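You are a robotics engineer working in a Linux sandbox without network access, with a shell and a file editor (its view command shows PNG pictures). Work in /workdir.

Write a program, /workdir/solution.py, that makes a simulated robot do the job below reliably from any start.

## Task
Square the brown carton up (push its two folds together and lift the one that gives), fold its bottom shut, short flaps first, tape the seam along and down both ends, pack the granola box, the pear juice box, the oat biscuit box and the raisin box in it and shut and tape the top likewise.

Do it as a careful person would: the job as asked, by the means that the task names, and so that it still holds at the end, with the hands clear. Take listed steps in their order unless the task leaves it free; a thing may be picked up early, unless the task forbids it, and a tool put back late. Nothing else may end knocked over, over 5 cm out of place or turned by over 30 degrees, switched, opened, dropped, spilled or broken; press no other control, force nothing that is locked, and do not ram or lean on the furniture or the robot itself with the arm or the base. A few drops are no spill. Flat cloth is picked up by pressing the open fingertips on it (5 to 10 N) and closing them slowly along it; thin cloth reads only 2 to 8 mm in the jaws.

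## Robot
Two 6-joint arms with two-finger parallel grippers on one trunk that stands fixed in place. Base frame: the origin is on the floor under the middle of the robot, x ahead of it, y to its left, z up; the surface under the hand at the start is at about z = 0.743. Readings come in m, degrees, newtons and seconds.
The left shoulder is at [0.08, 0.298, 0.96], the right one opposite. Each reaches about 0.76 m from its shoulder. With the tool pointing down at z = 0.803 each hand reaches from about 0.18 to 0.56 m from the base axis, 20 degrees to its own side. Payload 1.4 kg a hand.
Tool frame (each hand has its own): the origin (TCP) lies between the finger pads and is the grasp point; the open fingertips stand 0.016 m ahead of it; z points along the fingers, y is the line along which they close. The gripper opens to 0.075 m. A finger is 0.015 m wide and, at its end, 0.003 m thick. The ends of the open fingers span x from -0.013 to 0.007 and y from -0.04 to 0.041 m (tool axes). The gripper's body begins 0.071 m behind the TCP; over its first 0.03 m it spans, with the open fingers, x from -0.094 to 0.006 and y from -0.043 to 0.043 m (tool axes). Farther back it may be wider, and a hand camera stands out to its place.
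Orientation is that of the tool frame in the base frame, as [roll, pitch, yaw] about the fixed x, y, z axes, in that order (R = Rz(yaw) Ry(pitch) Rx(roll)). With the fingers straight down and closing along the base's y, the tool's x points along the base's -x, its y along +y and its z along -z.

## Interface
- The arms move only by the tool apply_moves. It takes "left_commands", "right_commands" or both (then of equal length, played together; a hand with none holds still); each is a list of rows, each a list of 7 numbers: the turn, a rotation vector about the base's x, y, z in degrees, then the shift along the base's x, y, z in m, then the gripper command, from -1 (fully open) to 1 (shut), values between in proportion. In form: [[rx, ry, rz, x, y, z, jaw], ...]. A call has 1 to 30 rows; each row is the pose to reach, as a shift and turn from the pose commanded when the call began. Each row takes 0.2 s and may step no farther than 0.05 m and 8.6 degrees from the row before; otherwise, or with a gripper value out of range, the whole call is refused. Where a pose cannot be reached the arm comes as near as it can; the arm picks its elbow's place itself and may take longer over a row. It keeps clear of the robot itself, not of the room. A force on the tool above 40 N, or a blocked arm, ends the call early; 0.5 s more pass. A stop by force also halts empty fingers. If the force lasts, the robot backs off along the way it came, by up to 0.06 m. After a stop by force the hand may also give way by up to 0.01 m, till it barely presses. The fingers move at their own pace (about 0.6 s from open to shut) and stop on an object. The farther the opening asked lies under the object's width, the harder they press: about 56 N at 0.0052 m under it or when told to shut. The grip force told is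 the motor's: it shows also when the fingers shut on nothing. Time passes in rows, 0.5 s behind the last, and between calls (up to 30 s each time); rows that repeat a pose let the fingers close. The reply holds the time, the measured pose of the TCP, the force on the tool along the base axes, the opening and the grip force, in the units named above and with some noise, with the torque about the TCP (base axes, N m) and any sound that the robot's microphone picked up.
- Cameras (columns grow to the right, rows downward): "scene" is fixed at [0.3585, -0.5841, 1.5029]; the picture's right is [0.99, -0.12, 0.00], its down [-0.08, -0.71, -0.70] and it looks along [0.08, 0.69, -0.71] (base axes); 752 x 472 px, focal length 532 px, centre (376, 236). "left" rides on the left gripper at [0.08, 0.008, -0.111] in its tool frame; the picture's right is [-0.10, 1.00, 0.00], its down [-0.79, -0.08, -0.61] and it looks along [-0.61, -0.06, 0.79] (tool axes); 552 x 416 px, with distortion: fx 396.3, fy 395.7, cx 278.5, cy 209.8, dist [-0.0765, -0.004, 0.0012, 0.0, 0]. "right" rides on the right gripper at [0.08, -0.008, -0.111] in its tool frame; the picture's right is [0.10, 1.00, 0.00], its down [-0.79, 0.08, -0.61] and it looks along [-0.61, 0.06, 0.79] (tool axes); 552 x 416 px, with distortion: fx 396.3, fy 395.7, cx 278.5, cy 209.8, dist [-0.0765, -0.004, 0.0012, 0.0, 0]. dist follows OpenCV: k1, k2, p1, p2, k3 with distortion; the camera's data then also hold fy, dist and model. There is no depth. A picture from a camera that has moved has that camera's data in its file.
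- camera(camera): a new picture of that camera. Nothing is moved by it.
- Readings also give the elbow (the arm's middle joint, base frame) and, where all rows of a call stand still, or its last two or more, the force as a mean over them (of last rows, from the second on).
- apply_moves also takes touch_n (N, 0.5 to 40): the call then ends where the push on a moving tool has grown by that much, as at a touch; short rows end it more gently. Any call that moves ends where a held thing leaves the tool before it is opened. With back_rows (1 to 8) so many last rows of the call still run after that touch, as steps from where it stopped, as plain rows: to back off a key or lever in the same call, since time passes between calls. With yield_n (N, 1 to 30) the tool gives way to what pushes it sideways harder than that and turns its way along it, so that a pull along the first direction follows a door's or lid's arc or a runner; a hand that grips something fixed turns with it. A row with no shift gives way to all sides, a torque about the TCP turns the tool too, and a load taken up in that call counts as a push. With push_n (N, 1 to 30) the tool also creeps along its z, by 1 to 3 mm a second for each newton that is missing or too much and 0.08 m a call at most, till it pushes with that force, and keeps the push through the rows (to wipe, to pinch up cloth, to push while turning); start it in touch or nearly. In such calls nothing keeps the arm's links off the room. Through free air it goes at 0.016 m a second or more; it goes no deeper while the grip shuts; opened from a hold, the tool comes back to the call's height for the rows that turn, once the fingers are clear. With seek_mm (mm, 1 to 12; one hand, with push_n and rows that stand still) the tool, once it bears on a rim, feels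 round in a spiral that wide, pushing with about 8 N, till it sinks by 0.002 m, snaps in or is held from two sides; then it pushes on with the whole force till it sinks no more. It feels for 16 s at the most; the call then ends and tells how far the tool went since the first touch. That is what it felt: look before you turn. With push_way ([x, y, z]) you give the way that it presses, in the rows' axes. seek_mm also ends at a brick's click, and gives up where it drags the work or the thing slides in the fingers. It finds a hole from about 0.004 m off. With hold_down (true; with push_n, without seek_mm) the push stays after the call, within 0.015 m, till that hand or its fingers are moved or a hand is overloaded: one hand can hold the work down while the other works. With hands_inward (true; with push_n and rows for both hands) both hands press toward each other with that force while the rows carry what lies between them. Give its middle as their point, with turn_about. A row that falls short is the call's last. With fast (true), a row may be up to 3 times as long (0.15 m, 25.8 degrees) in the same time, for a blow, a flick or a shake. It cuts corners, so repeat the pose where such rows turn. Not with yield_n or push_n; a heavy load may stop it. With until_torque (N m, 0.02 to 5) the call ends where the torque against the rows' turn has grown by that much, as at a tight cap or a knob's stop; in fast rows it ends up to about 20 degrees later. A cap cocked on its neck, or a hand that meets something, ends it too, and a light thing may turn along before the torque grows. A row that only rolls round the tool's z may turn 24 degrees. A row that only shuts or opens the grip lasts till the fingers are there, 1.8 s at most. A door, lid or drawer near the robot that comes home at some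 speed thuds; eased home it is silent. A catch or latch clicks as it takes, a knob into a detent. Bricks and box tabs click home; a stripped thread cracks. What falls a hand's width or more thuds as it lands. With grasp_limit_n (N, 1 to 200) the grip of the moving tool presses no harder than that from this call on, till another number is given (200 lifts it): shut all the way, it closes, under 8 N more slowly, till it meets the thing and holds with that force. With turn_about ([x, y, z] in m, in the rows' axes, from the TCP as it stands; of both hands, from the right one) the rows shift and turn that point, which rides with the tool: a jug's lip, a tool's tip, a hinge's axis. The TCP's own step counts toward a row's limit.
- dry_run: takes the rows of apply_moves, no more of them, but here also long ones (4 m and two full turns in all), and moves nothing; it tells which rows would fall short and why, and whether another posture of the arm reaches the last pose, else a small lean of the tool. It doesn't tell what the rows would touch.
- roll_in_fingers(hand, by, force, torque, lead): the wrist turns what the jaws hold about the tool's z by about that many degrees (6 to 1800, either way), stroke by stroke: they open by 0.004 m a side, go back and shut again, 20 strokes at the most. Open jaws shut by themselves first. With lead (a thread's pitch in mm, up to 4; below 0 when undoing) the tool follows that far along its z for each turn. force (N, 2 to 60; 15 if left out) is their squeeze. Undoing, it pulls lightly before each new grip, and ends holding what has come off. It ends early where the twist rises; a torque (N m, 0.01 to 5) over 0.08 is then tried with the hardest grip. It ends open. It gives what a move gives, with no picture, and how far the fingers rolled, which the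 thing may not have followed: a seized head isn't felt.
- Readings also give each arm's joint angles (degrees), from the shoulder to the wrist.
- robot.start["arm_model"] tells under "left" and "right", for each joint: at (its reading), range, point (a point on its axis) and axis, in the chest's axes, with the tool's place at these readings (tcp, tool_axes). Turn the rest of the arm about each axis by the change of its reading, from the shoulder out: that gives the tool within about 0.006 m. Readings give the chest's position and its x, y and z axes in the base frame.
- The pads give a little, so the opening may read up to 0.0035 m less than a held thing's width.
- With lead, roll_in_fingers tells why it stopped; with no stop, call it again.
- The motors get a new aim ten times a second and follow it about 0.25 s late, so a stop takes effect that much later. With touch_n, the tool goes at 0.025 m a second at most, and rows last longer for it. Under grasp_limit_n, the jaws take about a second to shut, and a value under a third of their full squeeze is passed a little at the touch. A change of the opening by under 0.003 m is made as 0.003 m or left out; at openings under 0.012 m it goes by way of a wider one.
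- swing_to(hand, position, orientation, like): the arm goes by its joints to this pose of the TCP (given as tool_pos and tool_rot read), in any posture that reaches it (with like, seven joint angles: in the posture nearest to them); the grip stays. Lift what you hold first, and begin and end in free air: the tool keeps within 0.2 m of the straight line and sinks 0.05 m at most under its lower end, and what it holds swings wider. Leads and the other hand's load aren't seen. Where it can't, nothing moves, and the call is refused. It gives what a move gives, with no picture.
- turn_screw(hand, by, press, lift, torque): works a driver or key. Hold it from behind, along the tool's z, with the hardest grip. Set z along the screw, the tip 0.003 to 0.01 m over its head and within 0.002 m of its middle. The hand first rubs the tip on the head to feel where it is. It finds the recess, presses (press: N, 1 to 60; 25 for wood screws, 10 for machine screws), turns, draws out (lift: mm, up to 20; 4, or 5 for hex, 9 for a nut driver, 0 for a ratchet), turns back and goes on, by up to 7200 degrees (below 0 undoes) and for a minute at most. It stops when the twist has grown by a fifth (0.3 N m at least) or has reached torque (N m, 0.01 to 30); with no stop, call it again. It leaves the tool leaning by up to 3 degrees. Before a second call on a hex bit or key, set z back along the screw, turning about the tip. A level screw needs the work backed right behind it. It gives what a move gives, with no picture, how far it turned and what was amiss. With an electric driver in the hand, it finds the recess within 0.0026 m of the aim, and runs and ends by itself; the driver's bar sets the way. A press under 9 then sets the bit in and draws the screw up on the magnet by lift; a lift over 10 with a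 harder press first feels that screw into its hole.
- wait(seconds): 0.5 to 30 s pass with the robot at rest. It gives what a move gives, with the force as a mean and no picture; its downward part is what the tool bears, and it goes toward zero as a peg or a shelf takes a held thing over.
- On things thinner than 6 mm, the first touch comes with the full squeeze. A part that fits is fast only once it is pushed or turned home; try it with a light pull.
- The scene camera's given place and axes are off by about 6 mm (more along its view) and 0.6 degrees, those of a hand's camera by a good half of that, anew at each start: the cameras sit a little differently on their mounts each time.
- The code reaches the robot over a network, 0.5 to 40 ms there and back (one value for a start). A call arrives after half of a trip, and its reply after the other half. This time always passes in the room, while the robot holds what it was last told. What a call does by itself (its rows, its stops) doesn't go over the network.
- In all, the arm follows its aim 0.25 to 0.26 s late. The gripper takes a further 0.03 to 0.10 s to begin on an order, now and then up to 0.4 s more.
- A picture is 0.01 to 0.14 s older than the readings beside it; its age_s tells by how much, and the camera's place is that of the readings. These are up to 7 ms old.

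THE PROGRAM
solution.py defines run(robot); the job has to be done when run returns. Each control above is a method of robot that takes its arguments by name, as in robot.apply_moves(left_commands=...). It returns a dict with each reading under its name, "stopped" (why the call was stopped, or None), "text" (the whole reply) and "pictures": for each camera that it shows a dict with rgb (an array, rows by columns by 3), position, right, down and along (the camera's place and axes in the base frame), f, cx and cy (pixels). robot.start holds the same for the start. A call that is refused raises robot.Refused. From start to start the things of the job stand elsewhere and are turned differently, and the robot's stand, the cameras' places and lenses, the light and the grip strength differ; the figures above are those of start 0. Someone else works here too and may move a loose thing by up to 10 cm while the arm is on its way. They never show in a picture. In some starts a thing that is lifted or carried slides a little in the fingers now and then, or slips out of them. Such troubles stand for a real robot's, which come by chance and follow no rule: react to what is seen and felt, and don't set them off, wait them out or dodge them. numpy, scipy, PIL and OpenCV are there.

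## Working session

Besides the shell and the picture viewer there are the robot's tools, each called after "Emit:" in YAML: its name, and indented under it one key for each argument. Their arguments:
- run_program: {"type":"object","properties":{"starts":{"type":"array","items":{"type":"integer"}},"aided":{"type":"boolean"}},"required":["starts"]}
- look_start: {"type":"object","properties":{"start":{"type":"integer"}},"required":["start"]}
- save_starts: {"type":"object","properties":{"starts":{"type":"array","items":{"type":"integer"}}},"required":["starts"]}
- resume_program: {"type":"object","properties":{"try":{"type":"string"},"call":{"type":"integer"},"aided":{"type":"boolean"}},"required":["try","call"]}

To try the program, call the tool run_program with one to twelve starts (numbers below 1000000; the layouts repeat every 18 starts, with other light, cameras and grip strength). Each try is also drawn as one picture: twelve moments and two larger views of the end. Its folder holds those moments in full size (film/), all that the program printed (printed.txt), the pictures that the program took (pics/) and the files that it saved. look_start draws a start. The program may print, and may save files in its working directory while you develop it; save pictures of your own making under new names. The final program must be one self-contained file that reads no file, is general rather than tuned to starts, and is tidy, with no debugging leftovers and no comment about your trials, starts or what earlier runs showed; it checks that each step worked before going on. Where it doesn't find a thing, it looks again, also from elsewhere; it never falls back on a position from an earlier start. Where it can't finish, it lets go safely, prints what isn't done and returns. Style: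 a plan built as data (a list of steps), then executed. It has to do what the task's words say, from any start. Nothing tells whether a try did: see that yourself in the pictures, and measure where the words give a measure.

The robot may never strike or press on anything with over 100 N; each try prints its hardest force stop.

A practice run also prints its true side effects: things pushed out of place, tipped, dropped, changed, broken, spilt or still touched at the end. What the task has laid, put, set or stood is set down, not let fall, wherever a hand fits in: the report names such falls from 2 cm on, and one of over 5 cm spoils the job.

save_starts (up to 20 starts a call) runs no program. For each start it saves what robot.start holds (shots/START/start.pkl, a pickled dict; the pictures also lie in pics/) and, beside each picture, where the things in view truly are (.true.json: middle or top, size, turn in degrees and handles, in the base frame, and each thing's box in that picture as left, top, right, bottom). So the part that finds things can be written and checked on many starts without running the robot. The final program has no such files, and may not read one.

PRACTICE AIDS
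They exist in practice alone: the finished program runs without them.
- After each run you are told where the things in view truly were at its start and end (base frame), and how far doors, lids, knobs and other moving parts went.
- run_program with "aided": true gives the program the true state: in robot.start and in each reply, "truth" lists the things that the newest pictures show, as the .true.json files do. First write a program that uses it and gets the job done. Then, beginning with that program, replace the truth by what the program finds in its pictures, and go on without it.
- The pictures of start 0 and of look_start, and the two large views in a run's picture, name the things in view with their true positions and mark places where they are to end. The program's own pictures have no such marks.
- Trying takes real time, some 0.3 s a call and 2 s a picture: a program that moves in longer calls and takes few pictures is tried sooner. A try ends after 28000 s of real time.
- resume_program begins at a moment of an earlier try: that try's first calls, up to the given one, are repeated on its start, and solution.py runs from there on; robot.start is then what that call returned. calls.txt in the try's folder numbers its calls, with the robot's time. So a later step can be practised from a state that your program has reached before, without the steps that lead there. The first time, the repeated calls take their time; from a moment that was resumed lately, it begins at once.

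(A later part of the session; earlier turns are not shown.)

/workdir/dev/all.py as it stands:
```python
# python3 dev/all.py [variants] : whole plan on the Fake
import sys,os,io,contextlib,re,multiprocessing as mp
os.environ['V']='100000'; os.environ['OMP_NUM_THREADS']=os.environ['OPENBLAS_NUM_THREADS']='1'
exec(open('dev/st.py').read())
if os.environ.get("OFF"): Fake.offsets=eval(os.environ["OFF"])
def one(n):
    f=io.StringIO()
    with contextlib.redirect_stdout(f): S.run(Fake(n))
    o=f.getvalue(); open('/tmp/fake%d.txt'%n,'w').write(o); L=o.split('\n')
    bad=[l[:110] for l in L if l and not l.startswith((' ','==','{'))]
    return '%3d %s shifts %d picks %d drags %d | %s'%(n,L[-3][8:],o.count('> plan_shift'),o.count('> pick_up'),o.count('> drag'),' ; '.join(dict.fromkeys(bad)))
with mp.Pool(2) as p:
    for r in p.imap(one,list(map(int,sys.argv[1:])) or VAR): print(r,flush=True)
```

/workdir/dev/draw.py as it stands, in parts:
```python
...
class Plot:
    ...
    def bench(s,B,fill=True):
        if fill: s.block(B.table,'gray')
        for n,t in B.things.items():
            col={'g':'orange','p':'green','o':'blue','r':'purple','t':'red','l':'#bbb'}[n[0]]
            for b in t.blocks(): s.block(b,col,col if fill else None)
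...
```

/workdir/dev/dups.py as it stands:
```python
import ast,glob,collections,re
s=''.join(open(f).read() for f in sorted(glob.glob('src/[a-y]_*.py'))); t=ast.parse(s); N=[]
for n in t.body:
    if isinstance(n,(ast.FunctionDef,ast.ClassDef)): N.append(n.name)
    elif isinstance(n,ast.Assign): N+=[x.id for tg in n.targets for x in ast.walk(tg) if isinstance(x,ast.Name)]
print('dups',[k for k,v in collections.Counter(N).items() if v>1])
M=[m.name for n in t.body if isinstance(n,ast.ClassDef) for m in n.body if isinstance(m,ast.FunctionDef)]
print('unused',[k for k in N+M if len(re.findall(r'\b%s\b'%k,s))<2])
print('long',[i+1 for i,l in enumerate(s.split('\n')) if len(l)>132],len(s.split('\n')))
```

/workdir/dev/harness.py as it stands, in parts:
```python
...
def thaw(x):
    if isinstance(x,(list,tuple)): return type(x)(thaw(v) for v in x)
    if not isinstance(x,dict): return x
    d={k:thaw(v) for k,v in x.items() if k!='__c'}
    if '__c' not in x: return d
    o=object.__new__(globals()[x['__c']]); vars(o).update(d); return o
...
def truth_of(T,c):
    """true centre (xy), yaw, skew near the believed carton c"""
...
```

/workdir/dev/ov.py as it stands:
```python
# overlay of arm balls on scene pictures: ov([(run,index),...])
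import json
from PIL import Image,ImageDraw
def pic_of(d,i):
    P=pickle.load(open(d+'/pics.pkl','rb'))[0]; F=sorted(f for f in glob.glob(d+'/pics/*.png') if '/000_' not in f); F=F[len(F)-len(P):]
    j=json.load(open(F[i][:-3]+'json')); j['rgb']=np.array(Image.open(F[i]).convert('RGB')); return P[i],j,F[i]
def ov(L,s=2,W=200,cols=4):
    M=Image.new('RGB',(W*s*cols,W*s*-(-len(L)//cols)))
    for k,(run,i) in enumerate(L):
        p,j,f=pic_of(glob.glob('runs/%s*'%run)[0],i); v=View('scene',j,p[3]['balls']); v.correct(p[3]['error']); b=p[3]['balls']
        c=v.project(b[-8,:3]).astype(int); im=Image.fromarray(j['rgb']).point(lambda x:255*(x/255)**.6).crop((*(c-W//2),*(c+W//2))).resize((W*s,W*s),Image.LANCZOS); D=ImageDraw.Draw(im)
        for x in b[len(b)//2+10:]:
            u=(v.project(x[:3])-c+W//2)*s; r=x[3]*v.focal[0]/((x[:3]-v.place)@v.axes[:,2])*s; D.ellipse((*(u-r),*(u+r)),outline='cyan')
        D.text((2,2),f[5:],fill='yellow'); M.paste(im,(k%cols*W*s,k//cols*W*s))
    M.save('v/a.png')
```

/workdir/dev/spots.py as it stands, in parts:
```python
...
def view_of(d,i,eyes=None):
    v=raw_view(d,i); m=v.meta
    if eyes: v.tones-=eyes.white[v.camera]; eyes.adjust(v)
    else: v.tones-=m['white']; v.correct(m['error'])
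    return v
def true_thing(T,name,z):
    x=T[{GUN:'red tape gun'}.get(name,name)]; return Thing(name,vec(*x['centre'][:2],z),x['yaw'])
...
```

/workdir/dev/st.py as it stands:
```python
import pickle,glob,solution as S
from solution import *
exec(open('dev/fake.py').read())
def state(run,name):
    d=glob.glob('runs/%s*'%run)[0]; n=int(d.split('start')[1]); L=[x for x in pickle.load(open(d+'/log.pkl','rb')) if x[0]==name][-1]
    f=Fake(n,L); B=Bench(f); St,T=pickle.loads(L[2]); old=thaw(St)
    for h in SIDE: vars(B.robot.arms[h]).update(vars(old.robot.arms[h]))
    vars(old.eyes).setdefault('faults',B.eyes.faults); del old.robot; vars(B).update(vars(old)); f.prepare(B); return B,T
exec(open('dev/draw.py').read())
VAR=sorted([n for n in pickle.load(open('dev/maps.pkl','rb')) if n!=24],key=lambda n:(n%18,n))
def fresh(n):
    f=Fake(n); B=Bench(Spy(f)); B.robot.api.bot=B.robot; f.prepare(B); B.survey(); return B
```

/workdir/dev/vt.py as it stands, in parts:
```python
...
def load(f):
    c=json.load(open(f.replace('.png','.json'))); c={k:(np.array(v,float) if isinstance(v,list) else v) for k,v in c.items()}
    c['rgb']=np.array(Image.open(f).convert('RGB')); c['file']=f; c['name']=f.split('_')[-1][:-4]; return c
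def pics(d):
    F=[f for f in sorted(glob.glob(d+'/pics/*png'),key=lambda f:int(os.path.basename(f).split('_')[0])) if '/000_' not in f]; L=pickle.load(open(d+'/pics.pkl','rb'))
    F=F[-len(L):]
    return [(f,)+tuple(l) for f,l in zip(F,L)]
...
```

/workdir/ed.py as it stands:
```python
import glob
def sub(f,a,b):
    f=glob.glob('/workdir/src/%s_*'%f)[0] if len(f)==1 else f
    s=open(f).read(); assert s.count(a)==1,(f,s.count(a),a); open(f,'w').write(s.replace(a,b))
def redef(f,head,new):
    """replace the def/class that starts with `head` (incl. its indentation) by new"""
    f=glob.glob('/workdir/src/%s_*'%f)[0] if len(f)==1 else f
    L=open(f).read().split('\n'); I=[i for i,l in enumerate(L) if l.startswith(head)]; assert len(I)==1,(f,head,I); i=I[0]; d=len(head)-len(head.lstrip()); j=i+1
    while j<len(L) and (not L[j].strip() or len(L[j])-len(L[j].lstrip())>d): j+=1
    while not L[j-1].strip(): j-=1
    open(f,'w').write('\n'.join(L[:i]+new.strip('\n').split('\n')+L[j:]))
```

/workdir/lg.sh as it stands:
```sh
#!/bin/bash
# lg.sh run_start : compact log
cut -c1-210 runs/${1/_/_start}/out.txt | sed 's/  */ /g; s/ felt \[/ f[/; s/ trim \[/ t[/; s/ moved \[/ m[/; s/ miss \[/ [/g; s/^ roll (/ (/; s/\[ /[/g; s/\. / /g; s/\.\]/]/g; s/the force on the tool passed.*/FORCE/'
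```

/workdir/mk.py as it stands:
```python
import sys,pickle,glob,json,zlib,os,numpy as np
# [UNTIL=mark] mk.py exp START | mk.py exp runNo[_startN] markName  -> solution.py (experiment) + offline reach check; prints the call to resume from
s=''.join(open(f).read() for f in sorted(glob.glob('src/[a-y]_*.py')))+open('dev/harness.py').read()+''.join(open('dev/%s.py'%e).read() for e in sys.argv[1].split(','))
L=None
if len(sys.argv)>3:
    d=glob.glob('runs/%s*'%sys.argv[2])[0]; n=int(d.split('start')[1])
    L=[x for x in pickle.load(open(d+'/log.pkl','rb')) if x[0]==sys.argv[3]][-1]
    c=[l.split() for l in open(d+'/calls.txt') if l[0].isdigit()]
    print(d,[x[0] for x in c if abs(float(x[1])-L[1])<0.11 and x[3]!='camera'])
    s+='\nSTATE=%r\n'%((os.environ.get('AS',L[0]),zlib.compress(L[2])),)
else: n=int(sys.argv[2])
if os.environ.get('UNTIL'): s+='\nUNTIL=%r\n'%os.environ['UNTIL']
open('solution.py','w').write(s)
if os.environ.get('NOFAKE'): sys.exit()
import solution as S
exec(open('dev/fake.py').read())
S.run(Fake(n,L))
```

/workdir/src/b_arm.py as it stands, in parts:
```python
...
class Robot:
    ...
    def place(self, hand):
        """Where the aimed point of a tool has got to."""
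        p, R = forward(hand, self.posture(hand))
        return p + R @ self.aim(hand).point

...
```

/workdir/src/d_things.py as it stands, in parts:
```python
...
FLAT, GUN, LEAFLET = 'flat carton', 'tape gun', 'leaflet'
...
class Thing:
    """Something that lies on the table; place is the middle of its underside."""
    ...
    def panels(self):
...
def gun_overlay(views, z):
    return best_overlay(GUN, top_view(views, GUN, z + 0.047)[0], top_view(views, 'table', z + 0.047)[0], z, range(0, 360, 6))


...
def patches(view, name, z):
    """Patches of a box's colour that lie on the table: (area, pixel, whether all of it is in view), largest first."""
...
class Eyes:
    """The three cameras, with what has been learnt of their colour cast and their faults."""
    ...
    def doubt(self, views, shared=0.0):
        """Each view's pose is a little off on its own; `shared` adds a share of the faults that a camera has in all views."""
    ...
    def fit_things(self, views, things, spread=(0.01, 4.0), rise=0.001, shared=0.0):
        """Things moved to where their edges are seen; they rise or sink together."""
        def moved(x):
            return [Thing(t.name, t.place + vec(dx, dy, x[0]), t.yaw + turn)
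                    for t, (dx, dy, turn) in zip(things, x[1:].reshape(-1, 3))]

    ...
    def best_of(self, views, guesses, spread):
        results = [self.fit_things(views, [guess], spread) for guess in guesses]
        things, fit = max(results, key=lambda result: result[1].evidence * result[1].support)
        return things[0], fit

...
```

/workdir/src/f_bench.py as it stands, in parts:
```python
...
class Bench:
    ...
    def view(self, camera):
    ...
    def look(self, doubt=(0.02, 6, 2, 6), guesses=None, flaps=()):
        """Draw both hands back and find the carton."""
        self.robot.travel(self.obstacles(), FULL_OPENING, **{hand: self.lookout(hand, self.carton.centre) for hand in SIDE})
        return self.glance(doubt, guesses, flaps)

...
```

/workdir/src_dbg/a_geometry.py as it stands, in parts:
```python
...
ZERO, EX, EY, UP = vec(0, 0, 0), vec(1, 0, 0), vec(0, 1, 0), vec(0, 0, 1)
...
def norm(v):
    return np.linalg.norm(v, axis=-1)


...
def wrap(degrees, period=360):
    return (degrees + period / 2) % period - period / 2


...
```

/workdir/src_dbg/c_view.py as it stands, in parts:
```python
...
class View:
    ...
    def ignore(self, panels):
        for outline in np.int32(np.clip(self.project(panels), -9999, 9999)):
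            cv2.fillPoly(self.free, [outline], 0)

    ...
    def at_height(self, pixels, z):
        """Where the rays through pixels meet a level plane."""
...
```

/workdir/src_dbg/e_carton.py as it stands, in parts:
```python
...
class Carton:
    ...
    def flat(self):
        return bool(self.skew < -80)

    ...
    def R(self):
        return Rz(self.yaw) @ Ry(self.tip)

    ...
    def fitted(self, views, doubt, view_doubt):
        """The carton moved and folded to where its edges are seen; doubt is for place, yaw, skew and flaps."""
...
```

```bash
cd /workdir && cat > /tmp/g1.py <<'E'
exec(open('dev/spots.py').read())
for run in ('109_start50','109_start44'):
    d='runs/'+run
    P=pickle.load(open(d+'/pics.pkl','rb'))[0]
    for i in range(len(P)-2):
        if P[i][0]=='right' and P[i+1][0]=='scene' and P[i-1][0]!='left' :
            th=thaw(P[i][3]['things'])
            if GUN not in th: continue
            known=th[GUN]; views=[view_of(d,i),view_of(d,i+1)]
            c=thaw(P[i][3]['carton'])
            for v in views: v.ignore(c.panels()[:0 if c.flat else None])
            E=Eyes(); z=known.place[2]
            sc,g=gun_overlay(views,z)
            T={**P[i+1][2],**P[i][2]}
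            if 'red tape gun' not in T: continue
            t=true_thing(T,GUN,z); o=[]
            for guess in (known,g):
                (x,),fit=E.fit_things(views,[guess],(0.008,8))
                o.append('err %s %.0f sup %.2f ev %.1f'%(((x.place-t.place)[:2]*1000).round(),wrap(x.yaw-t.yaw),fit.support,fit.evidence))
            print(run,i,'%.0f'%P[i][1],'ov %.2f'%sc,' | '.join(o))
E
python3 /tmp/g1.py 2>&1 | tail -40; cat src/c_view.py | sed -n 95,199p
```

```text
109_start50 52 344 ov 0.88 err [ 6. -2.] -0 sup 0.84 ev 86.8 | err [ 6. -2.] -0 sup 0.84 ev 86.7
109_start50 54 347 ov 0.73 err [ 6. -3.] 0 sup 0.85 ev 57.8 | err [ 6. -4.] 0 sup 0.85 ev 57.9
109_start50 56 374 ov 0.64 err [4. 2.] -0 sup 0.87 ev 45.3 | err [4. 2.] -0 sup 0.87 ev 45.3
109_start50 58 378 ov 0.49 err [5. 2.] -0 sup 0.77 ev 33.3 | err [-155.  -97.] 179 sup 0.81 ev 32.6
109_start50 63 402 ov 0.49 err [-155.  -98.] 179 sup 0.45 ev 20.6 | err [-156.  -98.] 179 sup 0.41 ev 18.5
109_start50 86 457 ov 0.61 err [4. 3.] -0 sup 0.88 ev 52.7 | err [4. 3.] -0 sup 0.88 ev 52.7
109_start50 88 460 ov 0.51 err [5. 1.] -0 sup 0.77 ev 33.9 | err [-155.  -97.] 179 sup 0.78 ev 32.0
109_start50 177 1114 ov 0.61 err [3. 2.] 1 sup 0.87 ev 43.7 | err [3. 2.] 1 sup 0.87 ev 43.4
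109_start50 179 1117 ov 0.50 err [4. 1.] 1 sup 0.77 ev 33.1 | err [5. 1.] 1 sup 0.77 ev 33.1
109_start50 187 1224 ov 0.56 err [6. 1.] 1 sup 0.79 ev 34.9 | err [6. 1.] 0 sup 0.79 ev 34.9
109_start44 65 410 ov 0.93 err [ 3. -1.] -0 sup 0.80 ev 51.4 | err [ 4. -1.] -0 sup 0.80 ev 51.3
109_start44 67 413 ov 0.82 err [ 4. -1.] -1 sup 0.88 ev 38.8 | err [ 5. -1.] -1 sup 0.88 ev 38.8
109_start44 69 440 ov 0.60 err [3. 1.] -1 sup 0.83 ev 40.8 | err [3. 1.] -1 sup 0.83 ev 40.8
109_start44 71 443 ov 0.48 err [4. 1.] -0 sup 0.78 ev 33.4 | err [4. 2.] -0 sup 0.78 ev 33.5
109_start44 97 582 ov 0.82 err [-1.  3.] -0 sup 0.82 ev 38.7 | err [-1.  3.] -1 sup 0.82 ev 39.2
109_start44 99 593 ov 0.59 err [-1.  4.] -2 sup 0.79 ev 44.2 | err [26. 58.] 130 sup 0.79 ev 45.0
109_start44 101 597 ov 0.76 err [24. 60.] 132 sup 0.77 ev 40.8 | err [-2.  6.] 0 sup 0.84 ev 54.4
109_start44 103 599 ov 0.82 err [-0.  6.] -0 sup 0.79 ev 46.7 | err [0. 6.] -0 sup 0.79 ev 46.7
109_start44 105 610 ov 0.61 err [-3.  2.] 1 sup 0.82 ev 42.6 | err [-31.  52.] -119 sup 0.51 ev 39.8
109_start44 107 617 ov 0.61 err [-2.  1.] 1 sup 0.80 ev 39.1 | err [17. 61.] 142 sup 0.74 ev 39.2
109_start44 109 623 ov 0.84 err [-2.  4.] -0 sup 0.78 ev 45.8 | err [-2.  4.] -1 sup 0.77 ev 45.7
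109_start44 111 629 ov 0.68 err [-0.  6.] 0 sup 0.81 ev 29.1 | err [-1.  7.] 0 sup 0.81 ev 29.1
109_start44 113 632 ov 0.78 err [-1.  6.] -0 sup 0.85 ev 27.1 | err [0. 6.] -1 sup 0.85 ev 27.2
109_start44 115 659 ov 0.63 err [3. 1.] 0 sup 0.80 ev 48.0 | err [2. 1.] 0 sup 0.79 ev 48.4
109_start44 117 662 ov 0.48 err [5. 1.] 1 sup 0.77 ev 31.5 | err [4. 2.] 1 sup 0.77 ev 31.5
109_start44 206 1331 ov 0.56 err [3. 0.] 0 sup 0.84 ev 41.1 | err [3. 1.] 0 sup 0.84 ev 41.1
109_start44 208 1334 ov 0.48 err [4. 0.] 0 sup 0.78 ev 32.6 | err [4. 1.] 0 sup 0.78 ev 32.6
109_start44 216 1442 ov 0.59 err [5. 1.] 0 sup 0.84 ev 35.9 | err [4. 2.] 0 sup 0.83 ev 35.9
    share = np.sum((corner - eye) * normal, axis=1) / (rays @ normal.T + 1e-15)
    hit = eye + rays[:, None] * share[..., None] - corner
    inside = [np.abs(np.sum(hit * side, axis=-1) / np.sum(side * side, axis=-1) - 0.5) < 0.5 for side in (a, b)]
    ahead = (1 - share) * np.linalg.norm(rays, axis=1, keepdims=True) > margin
    return np.any(inside[0] & inside[1] & (share > 0) & ahead, axis=1)


class Edges:
    """Short pieces of the panels' edges that a view shows, each with the steps in tone found across it."""

    def __init__(self, view, panels, error, likeness, reach):
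        self.view = view
        starts, ends = panels.reshape(-1, 3), np.roll(panels, -1, axis=1).reshape(-1, 3)
        length = np.linalg.norm(view.project(starts, error) - view.project(ends, error), axis=1)
        count = np.clip(np.rint(length / 20), 1, 9).astype(int) * (length > 7)
        edge = np.repeat(np.arange(len(count)), count)
        share = np.concatenate([(np.arange(n) + 0.5) / max(n, 1) for n in count])
        spread = share[:, None] + np.linspace(-0.4, 0.4, 7) / count[edge, None]
        points = starts[edge, None] + (ends - starts)[edge, None] * spread[..., None]
        moved = copy.copy(view)
        moved.correct(error)
        probes = points[:, ::3].reshape(-1, 3)
        seen = (moved.shows(probes) & ~behind(panels, moved.place, probes)).reshape(-1, 3).all(axis=1)
        middles = points[:, 3]
        twin = np.triu(np.linalg.norm(middles[:, None] - middles, axis=-1) < 0.003, 1)
        seen &= ~np.any(twin & seen[:, None], axis=0)
        self.edge, self.share = edge[seen], share[seen]
        self.normal, self.found, self.weight = np.zeros((0, 2)), np.zeros((0, 4)), np.zeros((0, 4))
        if seen.any():
            self.search(moved.project(points[seen]), moved.project(panels.mean(axis=1))[self.edge // 4], likeness, reach)

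    def search(self, pixels, inner, likeness, reach):
        way = pixels[:, -1] - pixels[:, 0]
        normal = way[:, ::-1] * (1, -1) / np.linalg.norm(way, axis=1, keepdims=True)
        self.normal = normal * np.where(np.sum(normal * (pixels[:, 3] - inner), axis=1) < 0, -1, 1)[:, None]
        offsets = np.arange(-reach - 4, reach + 5)
        grid = (pixels[:, :, None] + self.normal[:, None, None] * offsets[:, None]).reshape(-1, len(offsets), 2)
        tones = sample(self.view.tones, grid).reshape(len(pixels), 7, -1, 3).mean(axis=1)
        free = sample(self.view.free, grid).reshape(len(pixels), 7, -1).min(axis=1)[:, 4:-4]
        step = np.linalg.norm((tones[:, 4:-2] + tones[:, 5:-1] - tones[:, 2:-4] - tones[:, 1:-5]) * (0.5, 1, 1), axis=-1)
        before, here, after = step[:, :-2], step[:, 1:-1], step[:, 2:]
        weight = (here > before) * (here >= after) * free * here ** 2 / (here ** 2 + 0.16 ** 2)
        weight = weight * (0.15 + 0.85 * likeness(tones[:, 1:-7]))
        exact = offsets[4:-4] + np.clip(0.5 * (after - before) / np.maximum(2 * here - before - after, 1e-6), -0.5, 0.5)
        best = np.argsort(-weight, axis=1)[:, :4]
        self.weight = np.take_along_axis(weight, best, axis=1)
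        self.found = np.take_along_axis(exact, best, axis=1) + np.sum(pixels[:, 3] * self.normal, axis=1, keepdims=True)

    def expected(self, panels, error):
        start, end = panels.reshape(-1, 3)[self.edge], np.roll(panels, -1, axis=1).reshape(-1, 3)[self.edge]
        return np.sum(self.view.project(start + (end - start) * self.share[:, None], error) * self.normal, axis=1)


@dataclass
class Fit:
    values: np.ndarray      # the model's parameters
    errors: np.ndarray      # the pose error of each view
    support: float          # the share of the expected edges that were found
    evidence: float         # how many pieces of edge were found


def agree(slopes, found, weight, trials, blurs):
    """Pull trial solutions toward the nearest steps in tone; gives the best one and how well each piece fits."""
    for blur in blurs:
        miss = found - (trials @ slopes.T)[..., None]
        match = weight * np.exp(-0.5 * (miss / blur) ** 2)
        total = match.sum(axis=-1)
        score = np.log(0.25 + np.minimum(total, 1)).sum(axis=1) - 0.5 * np.sum(trials ** 2, axis=1)
        keep = np.argsort(-score)[:24]
        trust = match[keep] / (0.25 + total[keep, :, None]) / blur ** 2
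        normal = (slopes.T * trust.sum(axis=-1)[:, None]) @ slopes + np.eye(slopes.shape[1])
        trials = np.linalg.solve(normal, (np.sum(trust * found, axis=-1) @ slopes)[..., None])[..., 0]
    return trials[0], np.minimum(total[keep[0]], 1)


def fit_model(views, model, start, doubt, view_doubt, likeness):
    """Fit model(values) -> panels to the edges in views, along with the views' own pose errors.

    doubt is the standard deviation of each value; view_doubt maps unit unknowns to the views' errors.
    """
    count = len(start)
    scale = linalg.block_diag(np.diag(doubt), view_doubt)
    origin = np.r_[start, np.zeros(6 * len(views))]
    nudges = np.r_[np.asarray(doubt) * 0.01 + 1e-9, np.tile(np.repeat([0.01, 1e-4], 3), len(views))]
    unknown, match = np.zeros(scale.shape[1]), np.zeros(1)
    for reach, tries, blurs in ((36, 500, (9, 8, 7, 6, 5, 4, 3, 2.5, 2, 2)), (14, 60, (5, 4, 3, 2, 1.5, 1.5)),
                                (5, 0, (2, 1.5, 1.5))):
        x = origin + scale @ unknown
        panels, errors = model(x[:count]), x[count:].reshape(-1, 6)
        edges = [Edges(view, panels, error, likeness, reach) for view, error in zip(views, errors)]
        now = [e.expected(panels, error) for e, error in zip(edges, errors)]
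        if sum(map(len, now)) < 4:
            return Fit(x[:count], errors, 0.0, 0.0)
        nudged = [model(x[:count] + nudge) for nudge in np.diag(nudges[:count])]
        by_value = np.vstack([np.array([e.expected(p, error) - n for p in nudged]).T
                              for e, error, n in zip(edges, errors, now)])
        by_error = linalg.block_diag(*[np.array([e.expected(panels, error + d) - n for d in np.diag(nudges[-6:])]).T
                                       for e, error, n in zip(edges, errors, now)])
        slopes = np.hstack([by_value, by_error]) / nudges @ scale
        found = np.vstack([e.found for e in edges]) + (slopes @ unknown - np.concatenate(now))[:, None]
        scatter = np.random.default_rng(0).normal(0, reach / 36, (tries, len(unknown)))
        unknown, match = agree(slopes, found, np.vstack([e.weight for e in edges]),
                               np.vstack([unknown, unknown + scatter]), blurs)
    x = origin + scale @ unknown
    return Fit(x[:count], x[count:].reshape(-1, 6), float(match.mean()), float(match.sum()))
```

```bash
cd /workdir && grep -n "locate(\|best_of(" src/*.py; cat src/e_carton.py src/h_square.py
```

```text
src/d_things.py:225:    def best_of(self, views, guesses, spread):
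src/d_things.py:230:    def locate(self, views, name, z, *guesses):
src/d_things.py:239:            thing, fit = self.best_of(views, guesses, (0.008, 8))
src/d_things.py:254:                    things.append(self.best_of(near, guesses, (0.008, 10))[0])
src/d_things.py:258:                things.append(self.best_of(views, [flat, replace(flat, yaw=flat.yaw + 180)], (0.01, 3))[0])
src/d_things.py:267:            things.append(self.best_of(views, [gun], (0.008, 5))[0])
src/d_things.py:274:            things.append(self.best_of(views, guesses, (0.02, 5))[0])
src/f_bench.py:137:        thing = self.eyes.locate(views, name, self.z, known)


# ---------------------------------------------------------------- the carton

WALLS = {'near': 180, 'far': 0, 'left': 90, 'right': -90}       # where each wall faces, in the carton's axes
LONG_FLAPS = ('near', 'far')
FOLDED_FLAT = -88.0


@dataclass
class Carton:
    """The carton's own x runs across it, y along its seam and z toward the end that is being closed."""
    place: np.ndarray             # on the table, under the middle of its body
    yaw: float = 0.0              # 0 with the seam running from the robot's right to its left
    tip: float = -90.0            # 0 with that end up, -90 with it toward the robot, -180 with it down
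    skew: float = FOLDED_FLAT     # 0 when it is square
    based: bool = False           # whether the other end is taped shut
    flaps: dict = field(default_factory=lambda: dict.fromkeys(WALLS, 0.0))     # 0 open, 90 shut

    @property
    def flat(self):
        return bool(self.skew < -80)

    @property
    def shears(self):
        return not (self.tip or self.based or min(self.flaps[name] for name in SIDE) > 70)

    @property
    def R(self):
        return Rz(self.yaw) @ Ry(self.tip)

    @property
    def centre(self):
        below = HEIGHT / 2 + (CARD / 2 if self.based and self.tip >= -90 else FLAP)
        across = WIDTH / 2 * cos(self.skew) + CARD / 2
        return self.place + UP * (below * abs(cos(self.tip)) + across * abs(sin(self.tip)))

    def at(self, x, y, z):
        return self.centre + turned(self.R, vec(x, y, z))

    def moved(self, by):
        return replace(self, place=self.place + by)

    def folded(self, **angles):
        return replace(self, flaps={**self.flaps, **angles})

    def shut(self):
        return self.folded(**dict.fromkeys(WALLS, 90.0))

    def sprung(self):
        """With the long flaps as they stand when nothing holds them down."""
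        return self.folded(**{name: min(self.flaps[name], 55.0) for name in LONG_FLAPS})

    def toward(self, goal, shift, turn):
        return replace(self, place=self.place + (goal.place - self.place) * shift,
                       yaw=self.yaw + (goal.yaw - self.yaw) * turn, tip=self.tip + (goal.tip - self.tip) * turn)

    def wall(self, name):
        """In the carton's axes: a wall's middle, its normal, half its breadth, and the way to its upper crease."""
        if name in LONG_FLAPS:
            side = cos(WALLS[name])
            return side * WIDTH / 2 * Rz(self.skew)[:, 0], side * EX, LENGTH / 2 * EY, HEIGHT / 2 * UP
        along, out, _ = Rz(self.skew).T
        return SIDE[name] * LENGTH / 2 * EY, SIDE[name] * out, WIDTH / 2 * along, (HEIGHT / 2 - CARD) * UP

    def on_flap(self, name, angle, radius, along=0.0):
        """A point on the outside of a flap that stands at an angle, and the flap's normal."""
        middle, out, half, up = self.wall(name)
        normal = out * cos(angle) + UP * sin(angle)
        local = middle + up + unit(half) * along + (UP * cos(angle) - out * sin(angle)) * radius + normal * CARD / 2
        return self.centre + self.R @ local, self.R @ normal

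    def panels(self):
        """For each wall: itself, its flap at the end being closed, and its other flap."""
        parts = []
        for name, angle in self.flaps.items():
            middle, out, half, up = self.wall(name)
            crease = half - 0.003 * unit(half)
            parts += [panel(middle - half - up, 2 * half, 2 * up),
                      panel(middle - crease + up, 2 * crease, FLAP * (UP * cos(angle) - out * sin(angle))),
                      panel(middle - crease - up, 2 * crease, -FLAP * (out if self.based else UP))]
        return self.centre + np.array(parts) @ self.R.T

    def blocks(self, solid=True):
        if self.flat:
            return [replace(Thing(FLAT, self.place, self.yaw - 90).blocks()[0], touchable=True)]
        blocks = [Block(self.centre, self.R, vec(WIDTH * cos(self.skew), LENGTH, HEIGHT), True)] if solid else []
        for a, b, c, d in self.panels():
            x, y = unit(b - a), unit(d - a)
            blocks.append(Block((a + c) / 2, np.array([x, y, np.cross(x, y)]).T, vec(norm(b - a), norm(d - a), CARD), True))
        return blocks

    def half_extent(self):
        """Half the size of its footprint, across and along the seam."""
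        across = HEIGHT / 2 + FLAP if self.tip == -90 else WIDTH / 2
        return vec(across, LENGTH / 2 + WIDTH / 2 * abs(sin(self.skew)), 0)

    def footprint(self):
        return Block(self.place, Rz(self.yaw), 2 * self.half_extent() + UP)

    def outline(self):
        x, y = combinations(np.linspace(-1, 1, 7), np.linspace(-1, 1, 11))
        return self.place + turned(Rz(self.yaw), vec(x, y, 0) * self.half_extent())

    def fitted(self, views, doubt, view_doubt):
        """The carton moved and folded to where its edges are seen; doubt is for place, yaw, skew and flaps."""
        def changed(x):
            return replace(self, place=self.place + x[:3], yaw=self.yaw + x[3], skew=self.skew + x[4],
                           flaps={name: angle + by for (name, angle), by in zip(self.flaps.items(), x[5:])})

        place, yaw, skew, flaps = doubt
        fit = fit_model(views, lambda x: changed(x).panels(), np.zeros(9), [place, place, 0.002, yaw, skew] + [flaps] * 4,
                        view_doubt, lambda tones: looks_like('card', tones))
        return changed(fit.values), fit


# ---------------------------------------------------------------- squaring the carton and turning it

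FOLDING_PLACE, TAPING_PLACE = (0.43, -0.06, 0), (0.43, -0.15, 46)      # x, y and yaw that suit the arms
PADDLE = vec(0.006, 0, 0.012)      # the narrow side of the shut fingertips
RUN_UP = 0.035                     # how far the right hand comes, pushing the carton up to the left one at the last
OUT_OF_SQUARE = 24                 # as much skew as the short flaps take out when they are folded


def at_folds(flat, wall, force=0.0, gap=0.0):
    """Aims at both folds of a carton that lay flat, once its right wall has risen by an angle."""
    R = Rz(flat.yaw)
    left = flat.place + R @ vec(0, 0.207, 0)
    right = flat.place + R @ vec(0, -0.037 - gap - 0.17 * cos(wall), 0.17 * sin(wall))
    push = unit(left - right) * force
    paddle = R @ Rx(max(-25, 8 - 0.35 * wall)) @ Ry(-0.15 * wall) @ slant(0.2 * max(0, wall - 60) - 75, 90)
    wrist_roll = inverse('right', right - paddle @ PADDLE, paddle)[0][5]
    paddle = paddle @ Rz(np.clip(Q_MAX[5] - 11 - wrist_roll, -0.3 * wall, 0))
    return {'left': Aim(left, R @ slant(-65, 42, -70), -push * LEVEL - 7 * UP),
            'right': Aim(right - 0.006 * UP * min(1, wall / 8), paddle, push - 4 * UP * (wall == 0), PADDLE)}


def spring_open(robot, stages):
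    """Push the folds together and lift the right one until the carton gives."""
    def span():
        return norm(robot.place('left') - robot.place('right'))

    robot.follow(stages(*((0, force) for force in np.linspace(0, 8, 14))), step=0.004)
    at_first = span()
    if at_first < 0.38:
        raise Failed('the fingertips miss the folds')
    for lift, force in ((8, 30), (12, 33), (16, 36)):
        pressing = [(lift, force - less) for less in (20, 10, 5, 2, *[0] * 6)]
        robot.follow(stages(*pressing, (lift + 4, force - 4), (lift + 8, force - 10), (lift + 14, 15), (36, 10)), step=0.012)
        if span() > at_first + 0.03:
            robot.halt('they no longer push')
        if span() < 0.33:
            raise Failed('a fingertip slips off its fold')
        if span() < at_first - 0.009:
            return
        robot.follow(stages((20, 10), (0, 8)), step=0.012)
    raise Failed('the carton does not give')


def raise_walls(bench, flat):
    """Bring the lying carton's short walls upright, with the left fingertip as a stop at its lower fold."""
    robot, leftward = bench.robot, flat.R[:, 1]
    begin = 0 if bench.carton.flat else max(0, 80 + bench.carton.skew)
    rise = land_on_table(bench, at_folds(flat, begin, gap=RUN_UP))

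    def stages(*schedule):
        return [{hand: aim.shifted(rise[hand] * (hand == 'left' or wall == 0), aim.force)
                 for hand, aim in at_folds(flat, wall, force).items()} for wall, force in schedule]

    if begin < 5:
        spring_open(robot, stages)
    else:
        robot.follow(stages((begin, 3)), step=0.005)
    bench.carton = replace(flat.moved(0.085 * leftward), skew=10.0)
    robot.follow(stages(*((wall, 10 - 0.06 * wall) for wall in np.linspace(max(begin, 42), 100, 7))), step=0.012)
    robot.move(right=replace(robot.aim('right'), force=2 * leftward - 8 * UP))        # or its bottom would slide out
    robot.move(left=[robot.aim('left').shifted(away * leftward + up * UP) for away, up in ((0.02, 0.01), (0.05, 0.07), (0.15, 0.18))])


def set_creases(bench, flat):
    """Push the right wall well past upright and hold it there, so that it springs back to square."""
    robot, leftward = bench.robot, flat.R[:, 1]

    def paddle(wall, slide=0.025, force=ZERO):
        return replace(at_folds(flat.moved(slide * leftward), wall)['right'], force=force)

    robot.move(right=[paddle(105 + 35 * k ** 1.2, 0.04 * k - 0.015, -7 * UP) for k in np.linspace(0, 1, 5)], step=0.012, rest=25)
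    bench.carton = replace(flat.moved(0.15 * leftward), skew=0.0)
    robot.move(right=[paddle(wall) for wall in np.linspace(135, 70, 5)], step=0.01)
    robot.move(right=robot.aim('right').shifted(0.03 * UP - 0.05 * leftward))


def flattened(carton):
    """Where a lying carton would be if it fell flat and were pushed a little to the left."""
    return replace(carton.moved((0.012 - WIDTH / 2 * (1 + sin(carton.skew))) * carton.R[:, 1]), skew=FOLDED_FLAT)


def room_to_square(bench, carton):
    flat, leftward = flattened(carton), carton.R[:, 1]
    tube = replace(flat.moved(0.15 * leftward), skew=0.0)
    stages = [at_folds(flat, 0, gap=RUN_UP), *(at_folds(flat, wall) for wall in (0, 50, 100, 140))]
    spare = min(*(bench.robot.comfort(hand, [(stage[hand].shifted(-0.01 * UP), bench.surroundings()[1:]) for stage in stages], 0.0)[0]
                  for hand in SIDE), bench.free_round(flat.moved(0.09 * leftward), on_table=False), bench.free_round(tube))
    return spare if spare < 0 else min(spare, max(room_to_stand(bench, tube), 0.002))


def square_up(bench):
    if bench.carton.flat:
        bring_carton(bench, (0.45, -0.2, 0), room_to_square)
    if bench.carton.skew < -OUT_OF_SQUARE:
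        flat = flattened(bench.carton)
        raise_walls(bench, flat)
        set_creases(bench, flat)
        bench.look((0.02, 6, 6, 2), [replace(bench.carton, skew=skew) for skew in (0.0, -15.0)] + [flat])
    if bench.carton.skew < -OUT_OF_SQUARE:
        raise Failed('the carton springs back')


def pinch_flap(bench, hand, before, pinch):
    robot = bench.robot
    robot.travel(bench.obstacles(), 0.05, **{OTHER[hand]: bench.resting(OTHER[hand]), hand: before})
    robot.settle(hand)
    robot.move(step=0.015, **{hand: pinch})
    robot.grip(**{hand: 0.0})
    if not 0.001 < robot.opening(hand) < 0.01:
        robot.grip(**{hand: 0.05})
        raise Failed('the flap is not between the fingers')


def on_far_flap(carton, hand, pitch, out=0.0):
    """A hand's aim for pinching the far long flap; its fingers are pitched as if the carton were."""
    side = SIDE[hand]
    return Aim(carton.at(WIDTH / 2, -0.06 * side, HEIGHT / 2 + FLAP - 0.022 + out),
               Rz(carton.yaw) @ Ry(pitch) @ Rx(30 * side) @ Rz(90 * side), point=ZERO)


def raising(hand, lying, standing):
    """A hand's aims for standing the carton up: before the pinch, along the arc, down, and after it."""
    start, end, z = on_far_flap(lying, hand, 103), on_far_flap(standing, hand, 169), lying.place[2]
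    aims = [on_far_flap(lying, hand, 110, 0.05).shifted(0.008 * UP)]
    for k in np.linspace(0, 1, 9):
        p = (start.p + (end.p - 0.027 * standing.R[:, 0] - start.p) * k * k) * LEVEL
        aims.append(replace(start.toward(end, k), p=p + (z + (end.p[2] - z) * sin(70 * k) + (start.p[2] - z) * cos(70 * k)) * UP))
    return aims + [end.shifted(-0.007 * standing.R[:, 0]),
                   on_far_flap(standing, hand, 160).shifted(standing.R @ vec(-0.027, 0.05 * SIDE[hand], 0.06))]


def plan_raising(bench, lying):
    """The room to spare, the hand that stands the carton up, and where: as near as may be to where it is folded."""
    nearest, best = replace(lying.moved(-0.03 * direction(lying.yaw)), tip=0.0), (-1.0, None, None)
    for share, (hand, x, y) in itertools.product((1, 0.5, 0), (('right', 0.41, -0.07), ('left', 0.38, 0.01))):
        standing = nearest.toward(replace(nearest, place=vec(x, y, bench.z), yaw=0.0), share, share)
        other = bench.robot.arms[OTHER[hand]].solve(bench.resting(OTHER[hand]))
        stages = [(aim, bench.surroundings(), other) for aim in raising(hand, lying, standing)[::2]]
        spare = min(bench.free_round(standing), bench.free_round(replace(lying.toward(standing, 0.4, 0.4), tip=lying.tip)) + 0.005,
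                    bench.robot.comfort(hand, stages, 0.05)[0])
        best = max(best, (spare, hand, standing), key=lambda option: option[0])
        if spare > 0.016:
            break
    return best


def room_to_stand(bench, lying):
    return plan_raising(bench, lying)[0]


def stand_up(bench):
    """Lift the lying carton by its upper flap until it stands with that end up."""
    robot = bench.robot
    if bench.carton.tip:
        bring_carton(bench, (bench.carton.place[0], -0.07, 0), room_to_stand)
        _, hand, standing = plan_raising(bench, bench.carton)
        before, pinch, *arc, down, after = raising(hand, bench.carton, standing)
        pinch_flap(bench, hand, before, pinch)
        robot.relax(hand)
        bench.carton = standing
        robot.move(turn=5, step=0.02, rest=0, **{hand: arc})
        robot.move(step=0.008, rest=2, **{hand: down})
        robot.grip(**{hand: 0.05})
        robot.move(**{hand: after})
        bench.look()
    if bench.carton.tip:
        raise Failed('the carton still lies on its side')
```

```bash
cd /workdir && cat > /tmp/e.py <<'E'
exec(open('ed.py').read())
sub('d','''    def best_of(self, views, guesses, spread):
        results = [self.fit_things(views, [guess], spread) for guess in guesses]
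        things, fit = max(results, key=lambda result: result[1].evidence * result[1].support)
        return things[0], fit

    def locate(self, views, name, z, *guesses):
        """A box or the gun, found by its colour and fitted by its edges; None where it is not seen."""
        if name == GUN:
            guesses += gun_overlay(views, z)[1:]
        else:
            seen = [view.at_height(pixel, z + 0.02) for view in views for _, pixel, _ in patches(view, name, z + 0.02)[:2]]
            places = [p for i, p in enumerate(seen) if all(norm(p - earlier) > 0.012 for earlier in seen[:i])]
            guesses += tuple(Thing(name, p - 0.02 * UP, yaw) for p in places for yaw in range(0, 180, 30))
        if guesses:
            thing, fit = self.best_of(views, guesses, (0.008, 8))
            if fit.support > 0.57 and fit.evidence > 5:
                return thing
        return None
''','''    def best_of(self, views, guesses, spread, credit=1.0):
        """The best fit from several guesses; that from the first one counts `credit` times as much."""
        results = [self.fit_things(views, [guess], spread) for guess in guesses]
        merits = [fit.evidence * fit.support for _, fit in results]
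        things, fit = results[np.argmax([credit * merits[0], *merits[1:]])]
        return things[0], fit

    def locate(self, views, known, z):
        """A box or the gun, found by its colour and fitted by its edges; None where it is not seen."""
        if known.name == GUN:
            guesses = gun_overlay(views, z)[1:]
        else:
            seen = [view.at_height(pixel, z + 0.02) for view in views for _, pixel, _ in patches(view, known.name, z + 0.02)[:2]]
            places = [p for i, p in enumerate(seen) if all(norm(p - earlier) > 0.012 for earlier in seen[:i])]
            guesses = [Thing(known.name, p - 0.02 * UP, yaw) for p in places for yaw in range(0, 180, 30)]
        thing, fit = self.best_of(views, [known, *guesses], (0.008, 8), 1.2)
        return thing if fit.support > 0.57 and fit.evidence > 5 else None
''')
sub('f','self.eyes.locate(views, name, self.z, known)','self.eyes.locate(views, known, self.z)')
E
python3 /tmp/e.py; grep -n "locate" dev/*.py | head; ./lg.sh 109_92 | head -30
```

```text
== mark survey 22.1 cpu 13
gran 5,-4,-0 | pear 6,-3,-0 | oat 6,-3,1 | rais 7,-2,-4 | tape 8,-2,2 | z -3 [-0.1 0.3 0.3 5.2 0.5 0.2] [-0 0.3 0.5 -2.7 -0.5 0.5]
 peek#18 t=22 | err [3 -5 -5] -0 wall 2.0 
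 > choose_station (0.50 -0.24 -14) -> (0.50 -0.24 -14) spare 0.022 
 > pick_up granola box (0.53 0.08 225) off 0.000 dip 90
 spot True gran 3,-4,1 | z -3
 spot True gran 1,-6,1 | z -3
 > put_down (0.40 0.29 -2)
 > drag oat biscuit box (0.68 0.03 22) -> (0.61 0.05 22) left z [0.7 -0.31 -0.64] nx -0.00
 spot True oat 8,-6,2 | z -3
 spot True oat -8,-10,1 | z -3
 spot False oat -28,3,3 | z -3
 spot True oat 8,-4,1 | z -3
 spot True oat 5,-6,2 | z -3
 > drag oat biscuit box (0.67 0.03 21) -> (0.60 0.05 21) left z [0.59 -0.26 -0.77] nx -0.00
 spot True oat 6,-7,2 | z -3
 spot True oat 8,-3,0 | z -3
 spot True oat 7,-6,1 | z -3
 spot True oat 5,-6,1 | z -3
 > pick_up oat biscuit box (0.60 0.05 21) off 0.000 dip 55
 spot True oat 2,-5,1 | z -3
 spot True oat 3,-7,1 | z -3
 > put_down (0.57 0.31 1)
 peek#47 t=189 | err [-14 -160 43] -1 wall 27.4 
square the carton up: the carton does not look as expected
== mark fail1 188.8 cpu 22
 peek#50 t=197 | err [-14 -160 43] -1 wall 27.4 
recover: the carton does not look as expected
== mark fail2 196.8 cpu 24
 peek#53 t=205 | err [-14 -160 43] -1 wall 27.4 
```

```bash
cd /workdir && cat > /tmp/e.py <<'E'
exec(open('ed.py').read())
sub('d','''(0.008, 8), 1.2)
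''','''(0.008, 8), 1.2 if known.name == GUN else 1.0)
''')
E
python3 /tmp/e.py; python3 mk.py p 14; cat > /tmp/g2.py <<'E'
exec(open('dev/spots.py').read())
import time
for d in sorted(glob.glob('runs/109_*')):
    P,L=pickle.load(open(d+'/pics.pkl','rb'))
    for i,x in L:
        c,a,k=thaw(x)
        if c.tip==-90 and not c.based and c.skew==0 and a[0]==(0.02,6,6,2):
            views=[view_of(d,i+j) for j in range(3)]; E=Eyes(); o=[]; t=time.time()
            for y in (0,.07,.14):
                for skew in (0,-15,-35,-55):
                    g=replace(c.moved(y*c.R[:,1]),skew=float(skew))
                    r,fit=g.fitted(views,a[0],E.doubt(views)); o.append((round(fit.evidence*fit.support),round(fit.support,2),y,skew,round(r.skew),r.place[:2].round(3).tolist()))
            T={};[T.update(P[i+j][2]) for j in range(3)]
            print(d,truth_of(T,c),sorted(o)[::-1][:2],max(o[:2]),'%.1f'%(time.time()-t)); break
E
python3 /tmp/g2.py 2>&1 | cut -c1-300
```

```text
kinematics ok, cpu 22
runs/109_start106 {'p': array([ 0.37 , -0.071,  0.836]), 'wall': 90.0, 'yaw': np.float64(-10.972240237811661)} [(104, 0.62, 0, 0, 0, [0.373, -0.07]), (104, 0.62, 0, -15, 0, [0.373, -0.07])] (104, 0.62, 0, 0, 0, [0.373, -0.07]) 0.7
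runs/109_start36 {'p': array([ 0.427, -0.031,  0.836]), 'wall': 89.9, 'yaw': np.float64(0.5729386976834832)} [(103, 0.61, 0, 0, 0, [0.429, -0.032]), (103, 0.61, 0, -15, 0, [0.429, -0.032])] (103, 0.61, 0, 0, 0, [0.429, -0.032]) 0.7
runs/109_start37 {'p': array([0.384, 0.04 , 0.838]), 'wall': 90.5, 'yaw': np.float64(-8.049061701674503)} [(86, 0.57, 0, 0, 0, [0.385, 0.039]), (86, 0.57, 0, -15, 0, [0.385, 0.039])] (86, 0.57, 0, 0, 0, [0.385, 0.039]) 0.6
runs/109_start38 {'p': array([ 0.463, -0.067,  0.821]), 'wall': 79.5, 'yaw': np.float64(2.2906100426385194)} [(85, 0.63, 0, -15, -10, [0.466, -0.066]), (83, 0.62, 0, 0, -10, [0.466, -0.066])] (85, 0.63, 0, -15, -10, [0.466, -0.066]) 0.6
runs/109_start41 {'p': array([ 0.418, -0.071,  0.826]), 'wall': 90.1, 'yaw': np.float64(0.572938697683469)} [(85, 0.6, 0, -15, 0, [0.416, -0.068]), (84, 0.59, 0, 0, 0, [0.416, -0.069])] (85, 0.6, 0, -15, 0, [0.416, -0.068]) 0.7
runs/109_start43 {'p': array([0.432, 0.014, 0.826]), 'wall': 89.8, 'yaw': np.float64(4.573921259900857)} [(82, 0.59, 0, 0, 0, [0.43, 0.015]), (82, 0.59, 0, -15, 0, [0.43, 0.015])] (82, 0.59, 0, 0, 0, [0.43, 0.015]) 0.7
runs/109_start44 {'p': array([ 0.475, -0.065,  0.825]), 'wall': 89.8, 'yaw': np.float64(-6.911227119024701)} [(90, 0.56, 0.07, 0, 0, [0.473, -0.065]), (90, 0.56, 0, 0, 0, [0.473, -0.066])] (90, 0.56, 0, 0, 0, [0.473, -0.066]) 0.6
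runs/109_start45 {'p': array([0.408, 0.009, 0.837]), 'wall': 89.8, 'yaw': np.float64(-2.290610042638548)} [(97, 0.61, 0, 0, 0, [0.405, 0.007]), (97, 0.61, 0, -15, 0, [0.405, 0.007])] (97, 0.61, 0, 0, 0, [0.405, 0.007]) 0.6
runs/109_start50 {'p': array([ 0.419, -0.066,  0.825]), 'wall': 90.3, 'yaw': np.float64(-11.534620653644708)} [(91, 0.62, 0, 0, 0, [0.421, -0.065]), (91, 0.62, 0, -15, 0, [0.421, -0.065])] (91, 0.62, 0, 0, 0, [0.421, -0.065]) 0.6
runs/109_start51 {'p': array([ 0.423, -0.03 ,  0.823]), 'wall': 89.8, 'yaw': np.float64(-1.7183580016554743)} [(80, 0.56, 0, 0, 0, [0.421, -0.031]), (80, 0.56, 0, -15, 0, [0.421, -0.031])] (80, 0.56, 0, 0, 0, [0.421, -0.031]) 0.6
runs/109_start53 {'p': array([0.448, 0.057, 0.832]), 'wall': 90.5, 'yaw': np.float64(0.0)} [(80, 0.6, 0, -15, 0, [0.449, 0.061]), (78, 0.59, 0, 0, 0, [0.449, 0.061])] (80, 0.6, 0, -15, 0, [0.449, 0.061]) 0.6
runs/109_start92 {'p': array([0.557, 0.075, 0.792]), 'wall': 27.4, 'yaw': np.float64(-12.778733188406022)} [(75, 0.59, 0.14, -55, -62, [0.56, 0.073]), (75, 0.59, 0.07, -55, -62, [0.56, 0.071])] (7, 0.16, 0, -15, -23, [0.584, -0.067]) 0.6
```

```bash
cd /workdir && cat > /tmp/e.py <<'E'
exec(open('ed.py').read())
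sub('h','''        bench.look((0.02, 6, 6, 2), [replace(bench.carton, skew=skew) for skew in (0.0, -15.0)] + [flat])
''','''        guesses = [replace(bench.carton.moved(slid * flat.R[:, 1]), skew=skew)
                   for slid in (0, 0.1) for skew in (0.0, -15.0, -35.0, -55.0)]
        bench.look((0.02, 6, 6, 2), guesses + [flat])
''')
E
python3 /tmp/e.py; python3 mk.py p 14; python3 dev/dups.py; time python3 dev/all.py 2>&1 | tail -30
```

```text
kinematics ok, cpu 23
dups []
unused []
long [1279, 1418, 1443, 1666, 2188] 2516
  0 end 935.3 cpu 22 shifts 6 picks 9 drags 0 | 
  1 end 957.2 cpu 27 shifts 6 picks 10 drags 0 | 
 19 end 971.0 cpu 29 shifts 6 picks 10 drags 0 | 
  2 end 1018.2 cpu 25 shifts 5 picks 12 drags 1 | 
 92 end 1023.3 cpu 25 shifts 5 picks 11 drags 2 | 
  3 end 1092.0 cpu 57 shifts 7 picks 9 drags 3 | 
 21 end 992.3 cpu 29 shifts 6 picks 11 drags 1 | 
  4 end 1090.0 cpu 34 shifts 7 picks 11 drags 2 | 
 58 end 986.5 cpu 27 shifts 6 picks 11 drags 0 | 
  5 end 984.1 cpu 26 shifts 6 picks 9 drags 1 | 
 23 end 1060.9 cpu 28 shifts 6 picks 9 drags 2 | 
  6 end 984.3 cpu 27 shifts 6 picks 11 drags 0 | 
  7 end 351.5 cpu 31 shifts 3 picks 0 drags 0 | tape the bottom: the tape gun is out of reach ; GAVE UP (Failed) at tape
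 25 end 1026.1 cpu 27 shifts 6 picks 11 drags 1 | 
  8 end 993.5 cpu 26 shifts 6 picks 10 drags 1 | 
  9 end 1023.6 cpu 30 shifts 7 picks 10 drags 1 | 
 10 end 903.9 cpu 29 shifts 6 picks 7 drags 0 | 
 11 end 1154.9 cpu 155 shifts 10 picks 11 drags 2 | 
 29 end 1015.8 cpu 24 shifts 5 picks 10 drags 3 | 
 12 end 957.9 cpu 23 shifts 6 picks 10 drags 0 | 
 13 end 936.8 cpu 23 shifts 6 picks 9 drags 0 | 
 14 end 980.6 cpu 23 shifts 5 picks 10 drags 1 | 
 15 end 1122.4 cpu 68 shifts 8 picks 8 drags 4 | pack a box: the carton was in the way of a box
 16 end 1164.7 cpu 49 shifts 5 picks 11 drags 5 | 
106 end 915.6 cpu 21 shifts 5 picks 9 drags 0 | 
 17 end 967.0 cpu 25 shifts 6 picks 10 drags 0 | 
 89 end 1015.2 cpu 40 shifts 6 picks 11 drags 1 | 
real	8m17.241s
user	15m45.315s
sys	0m4.495s
```

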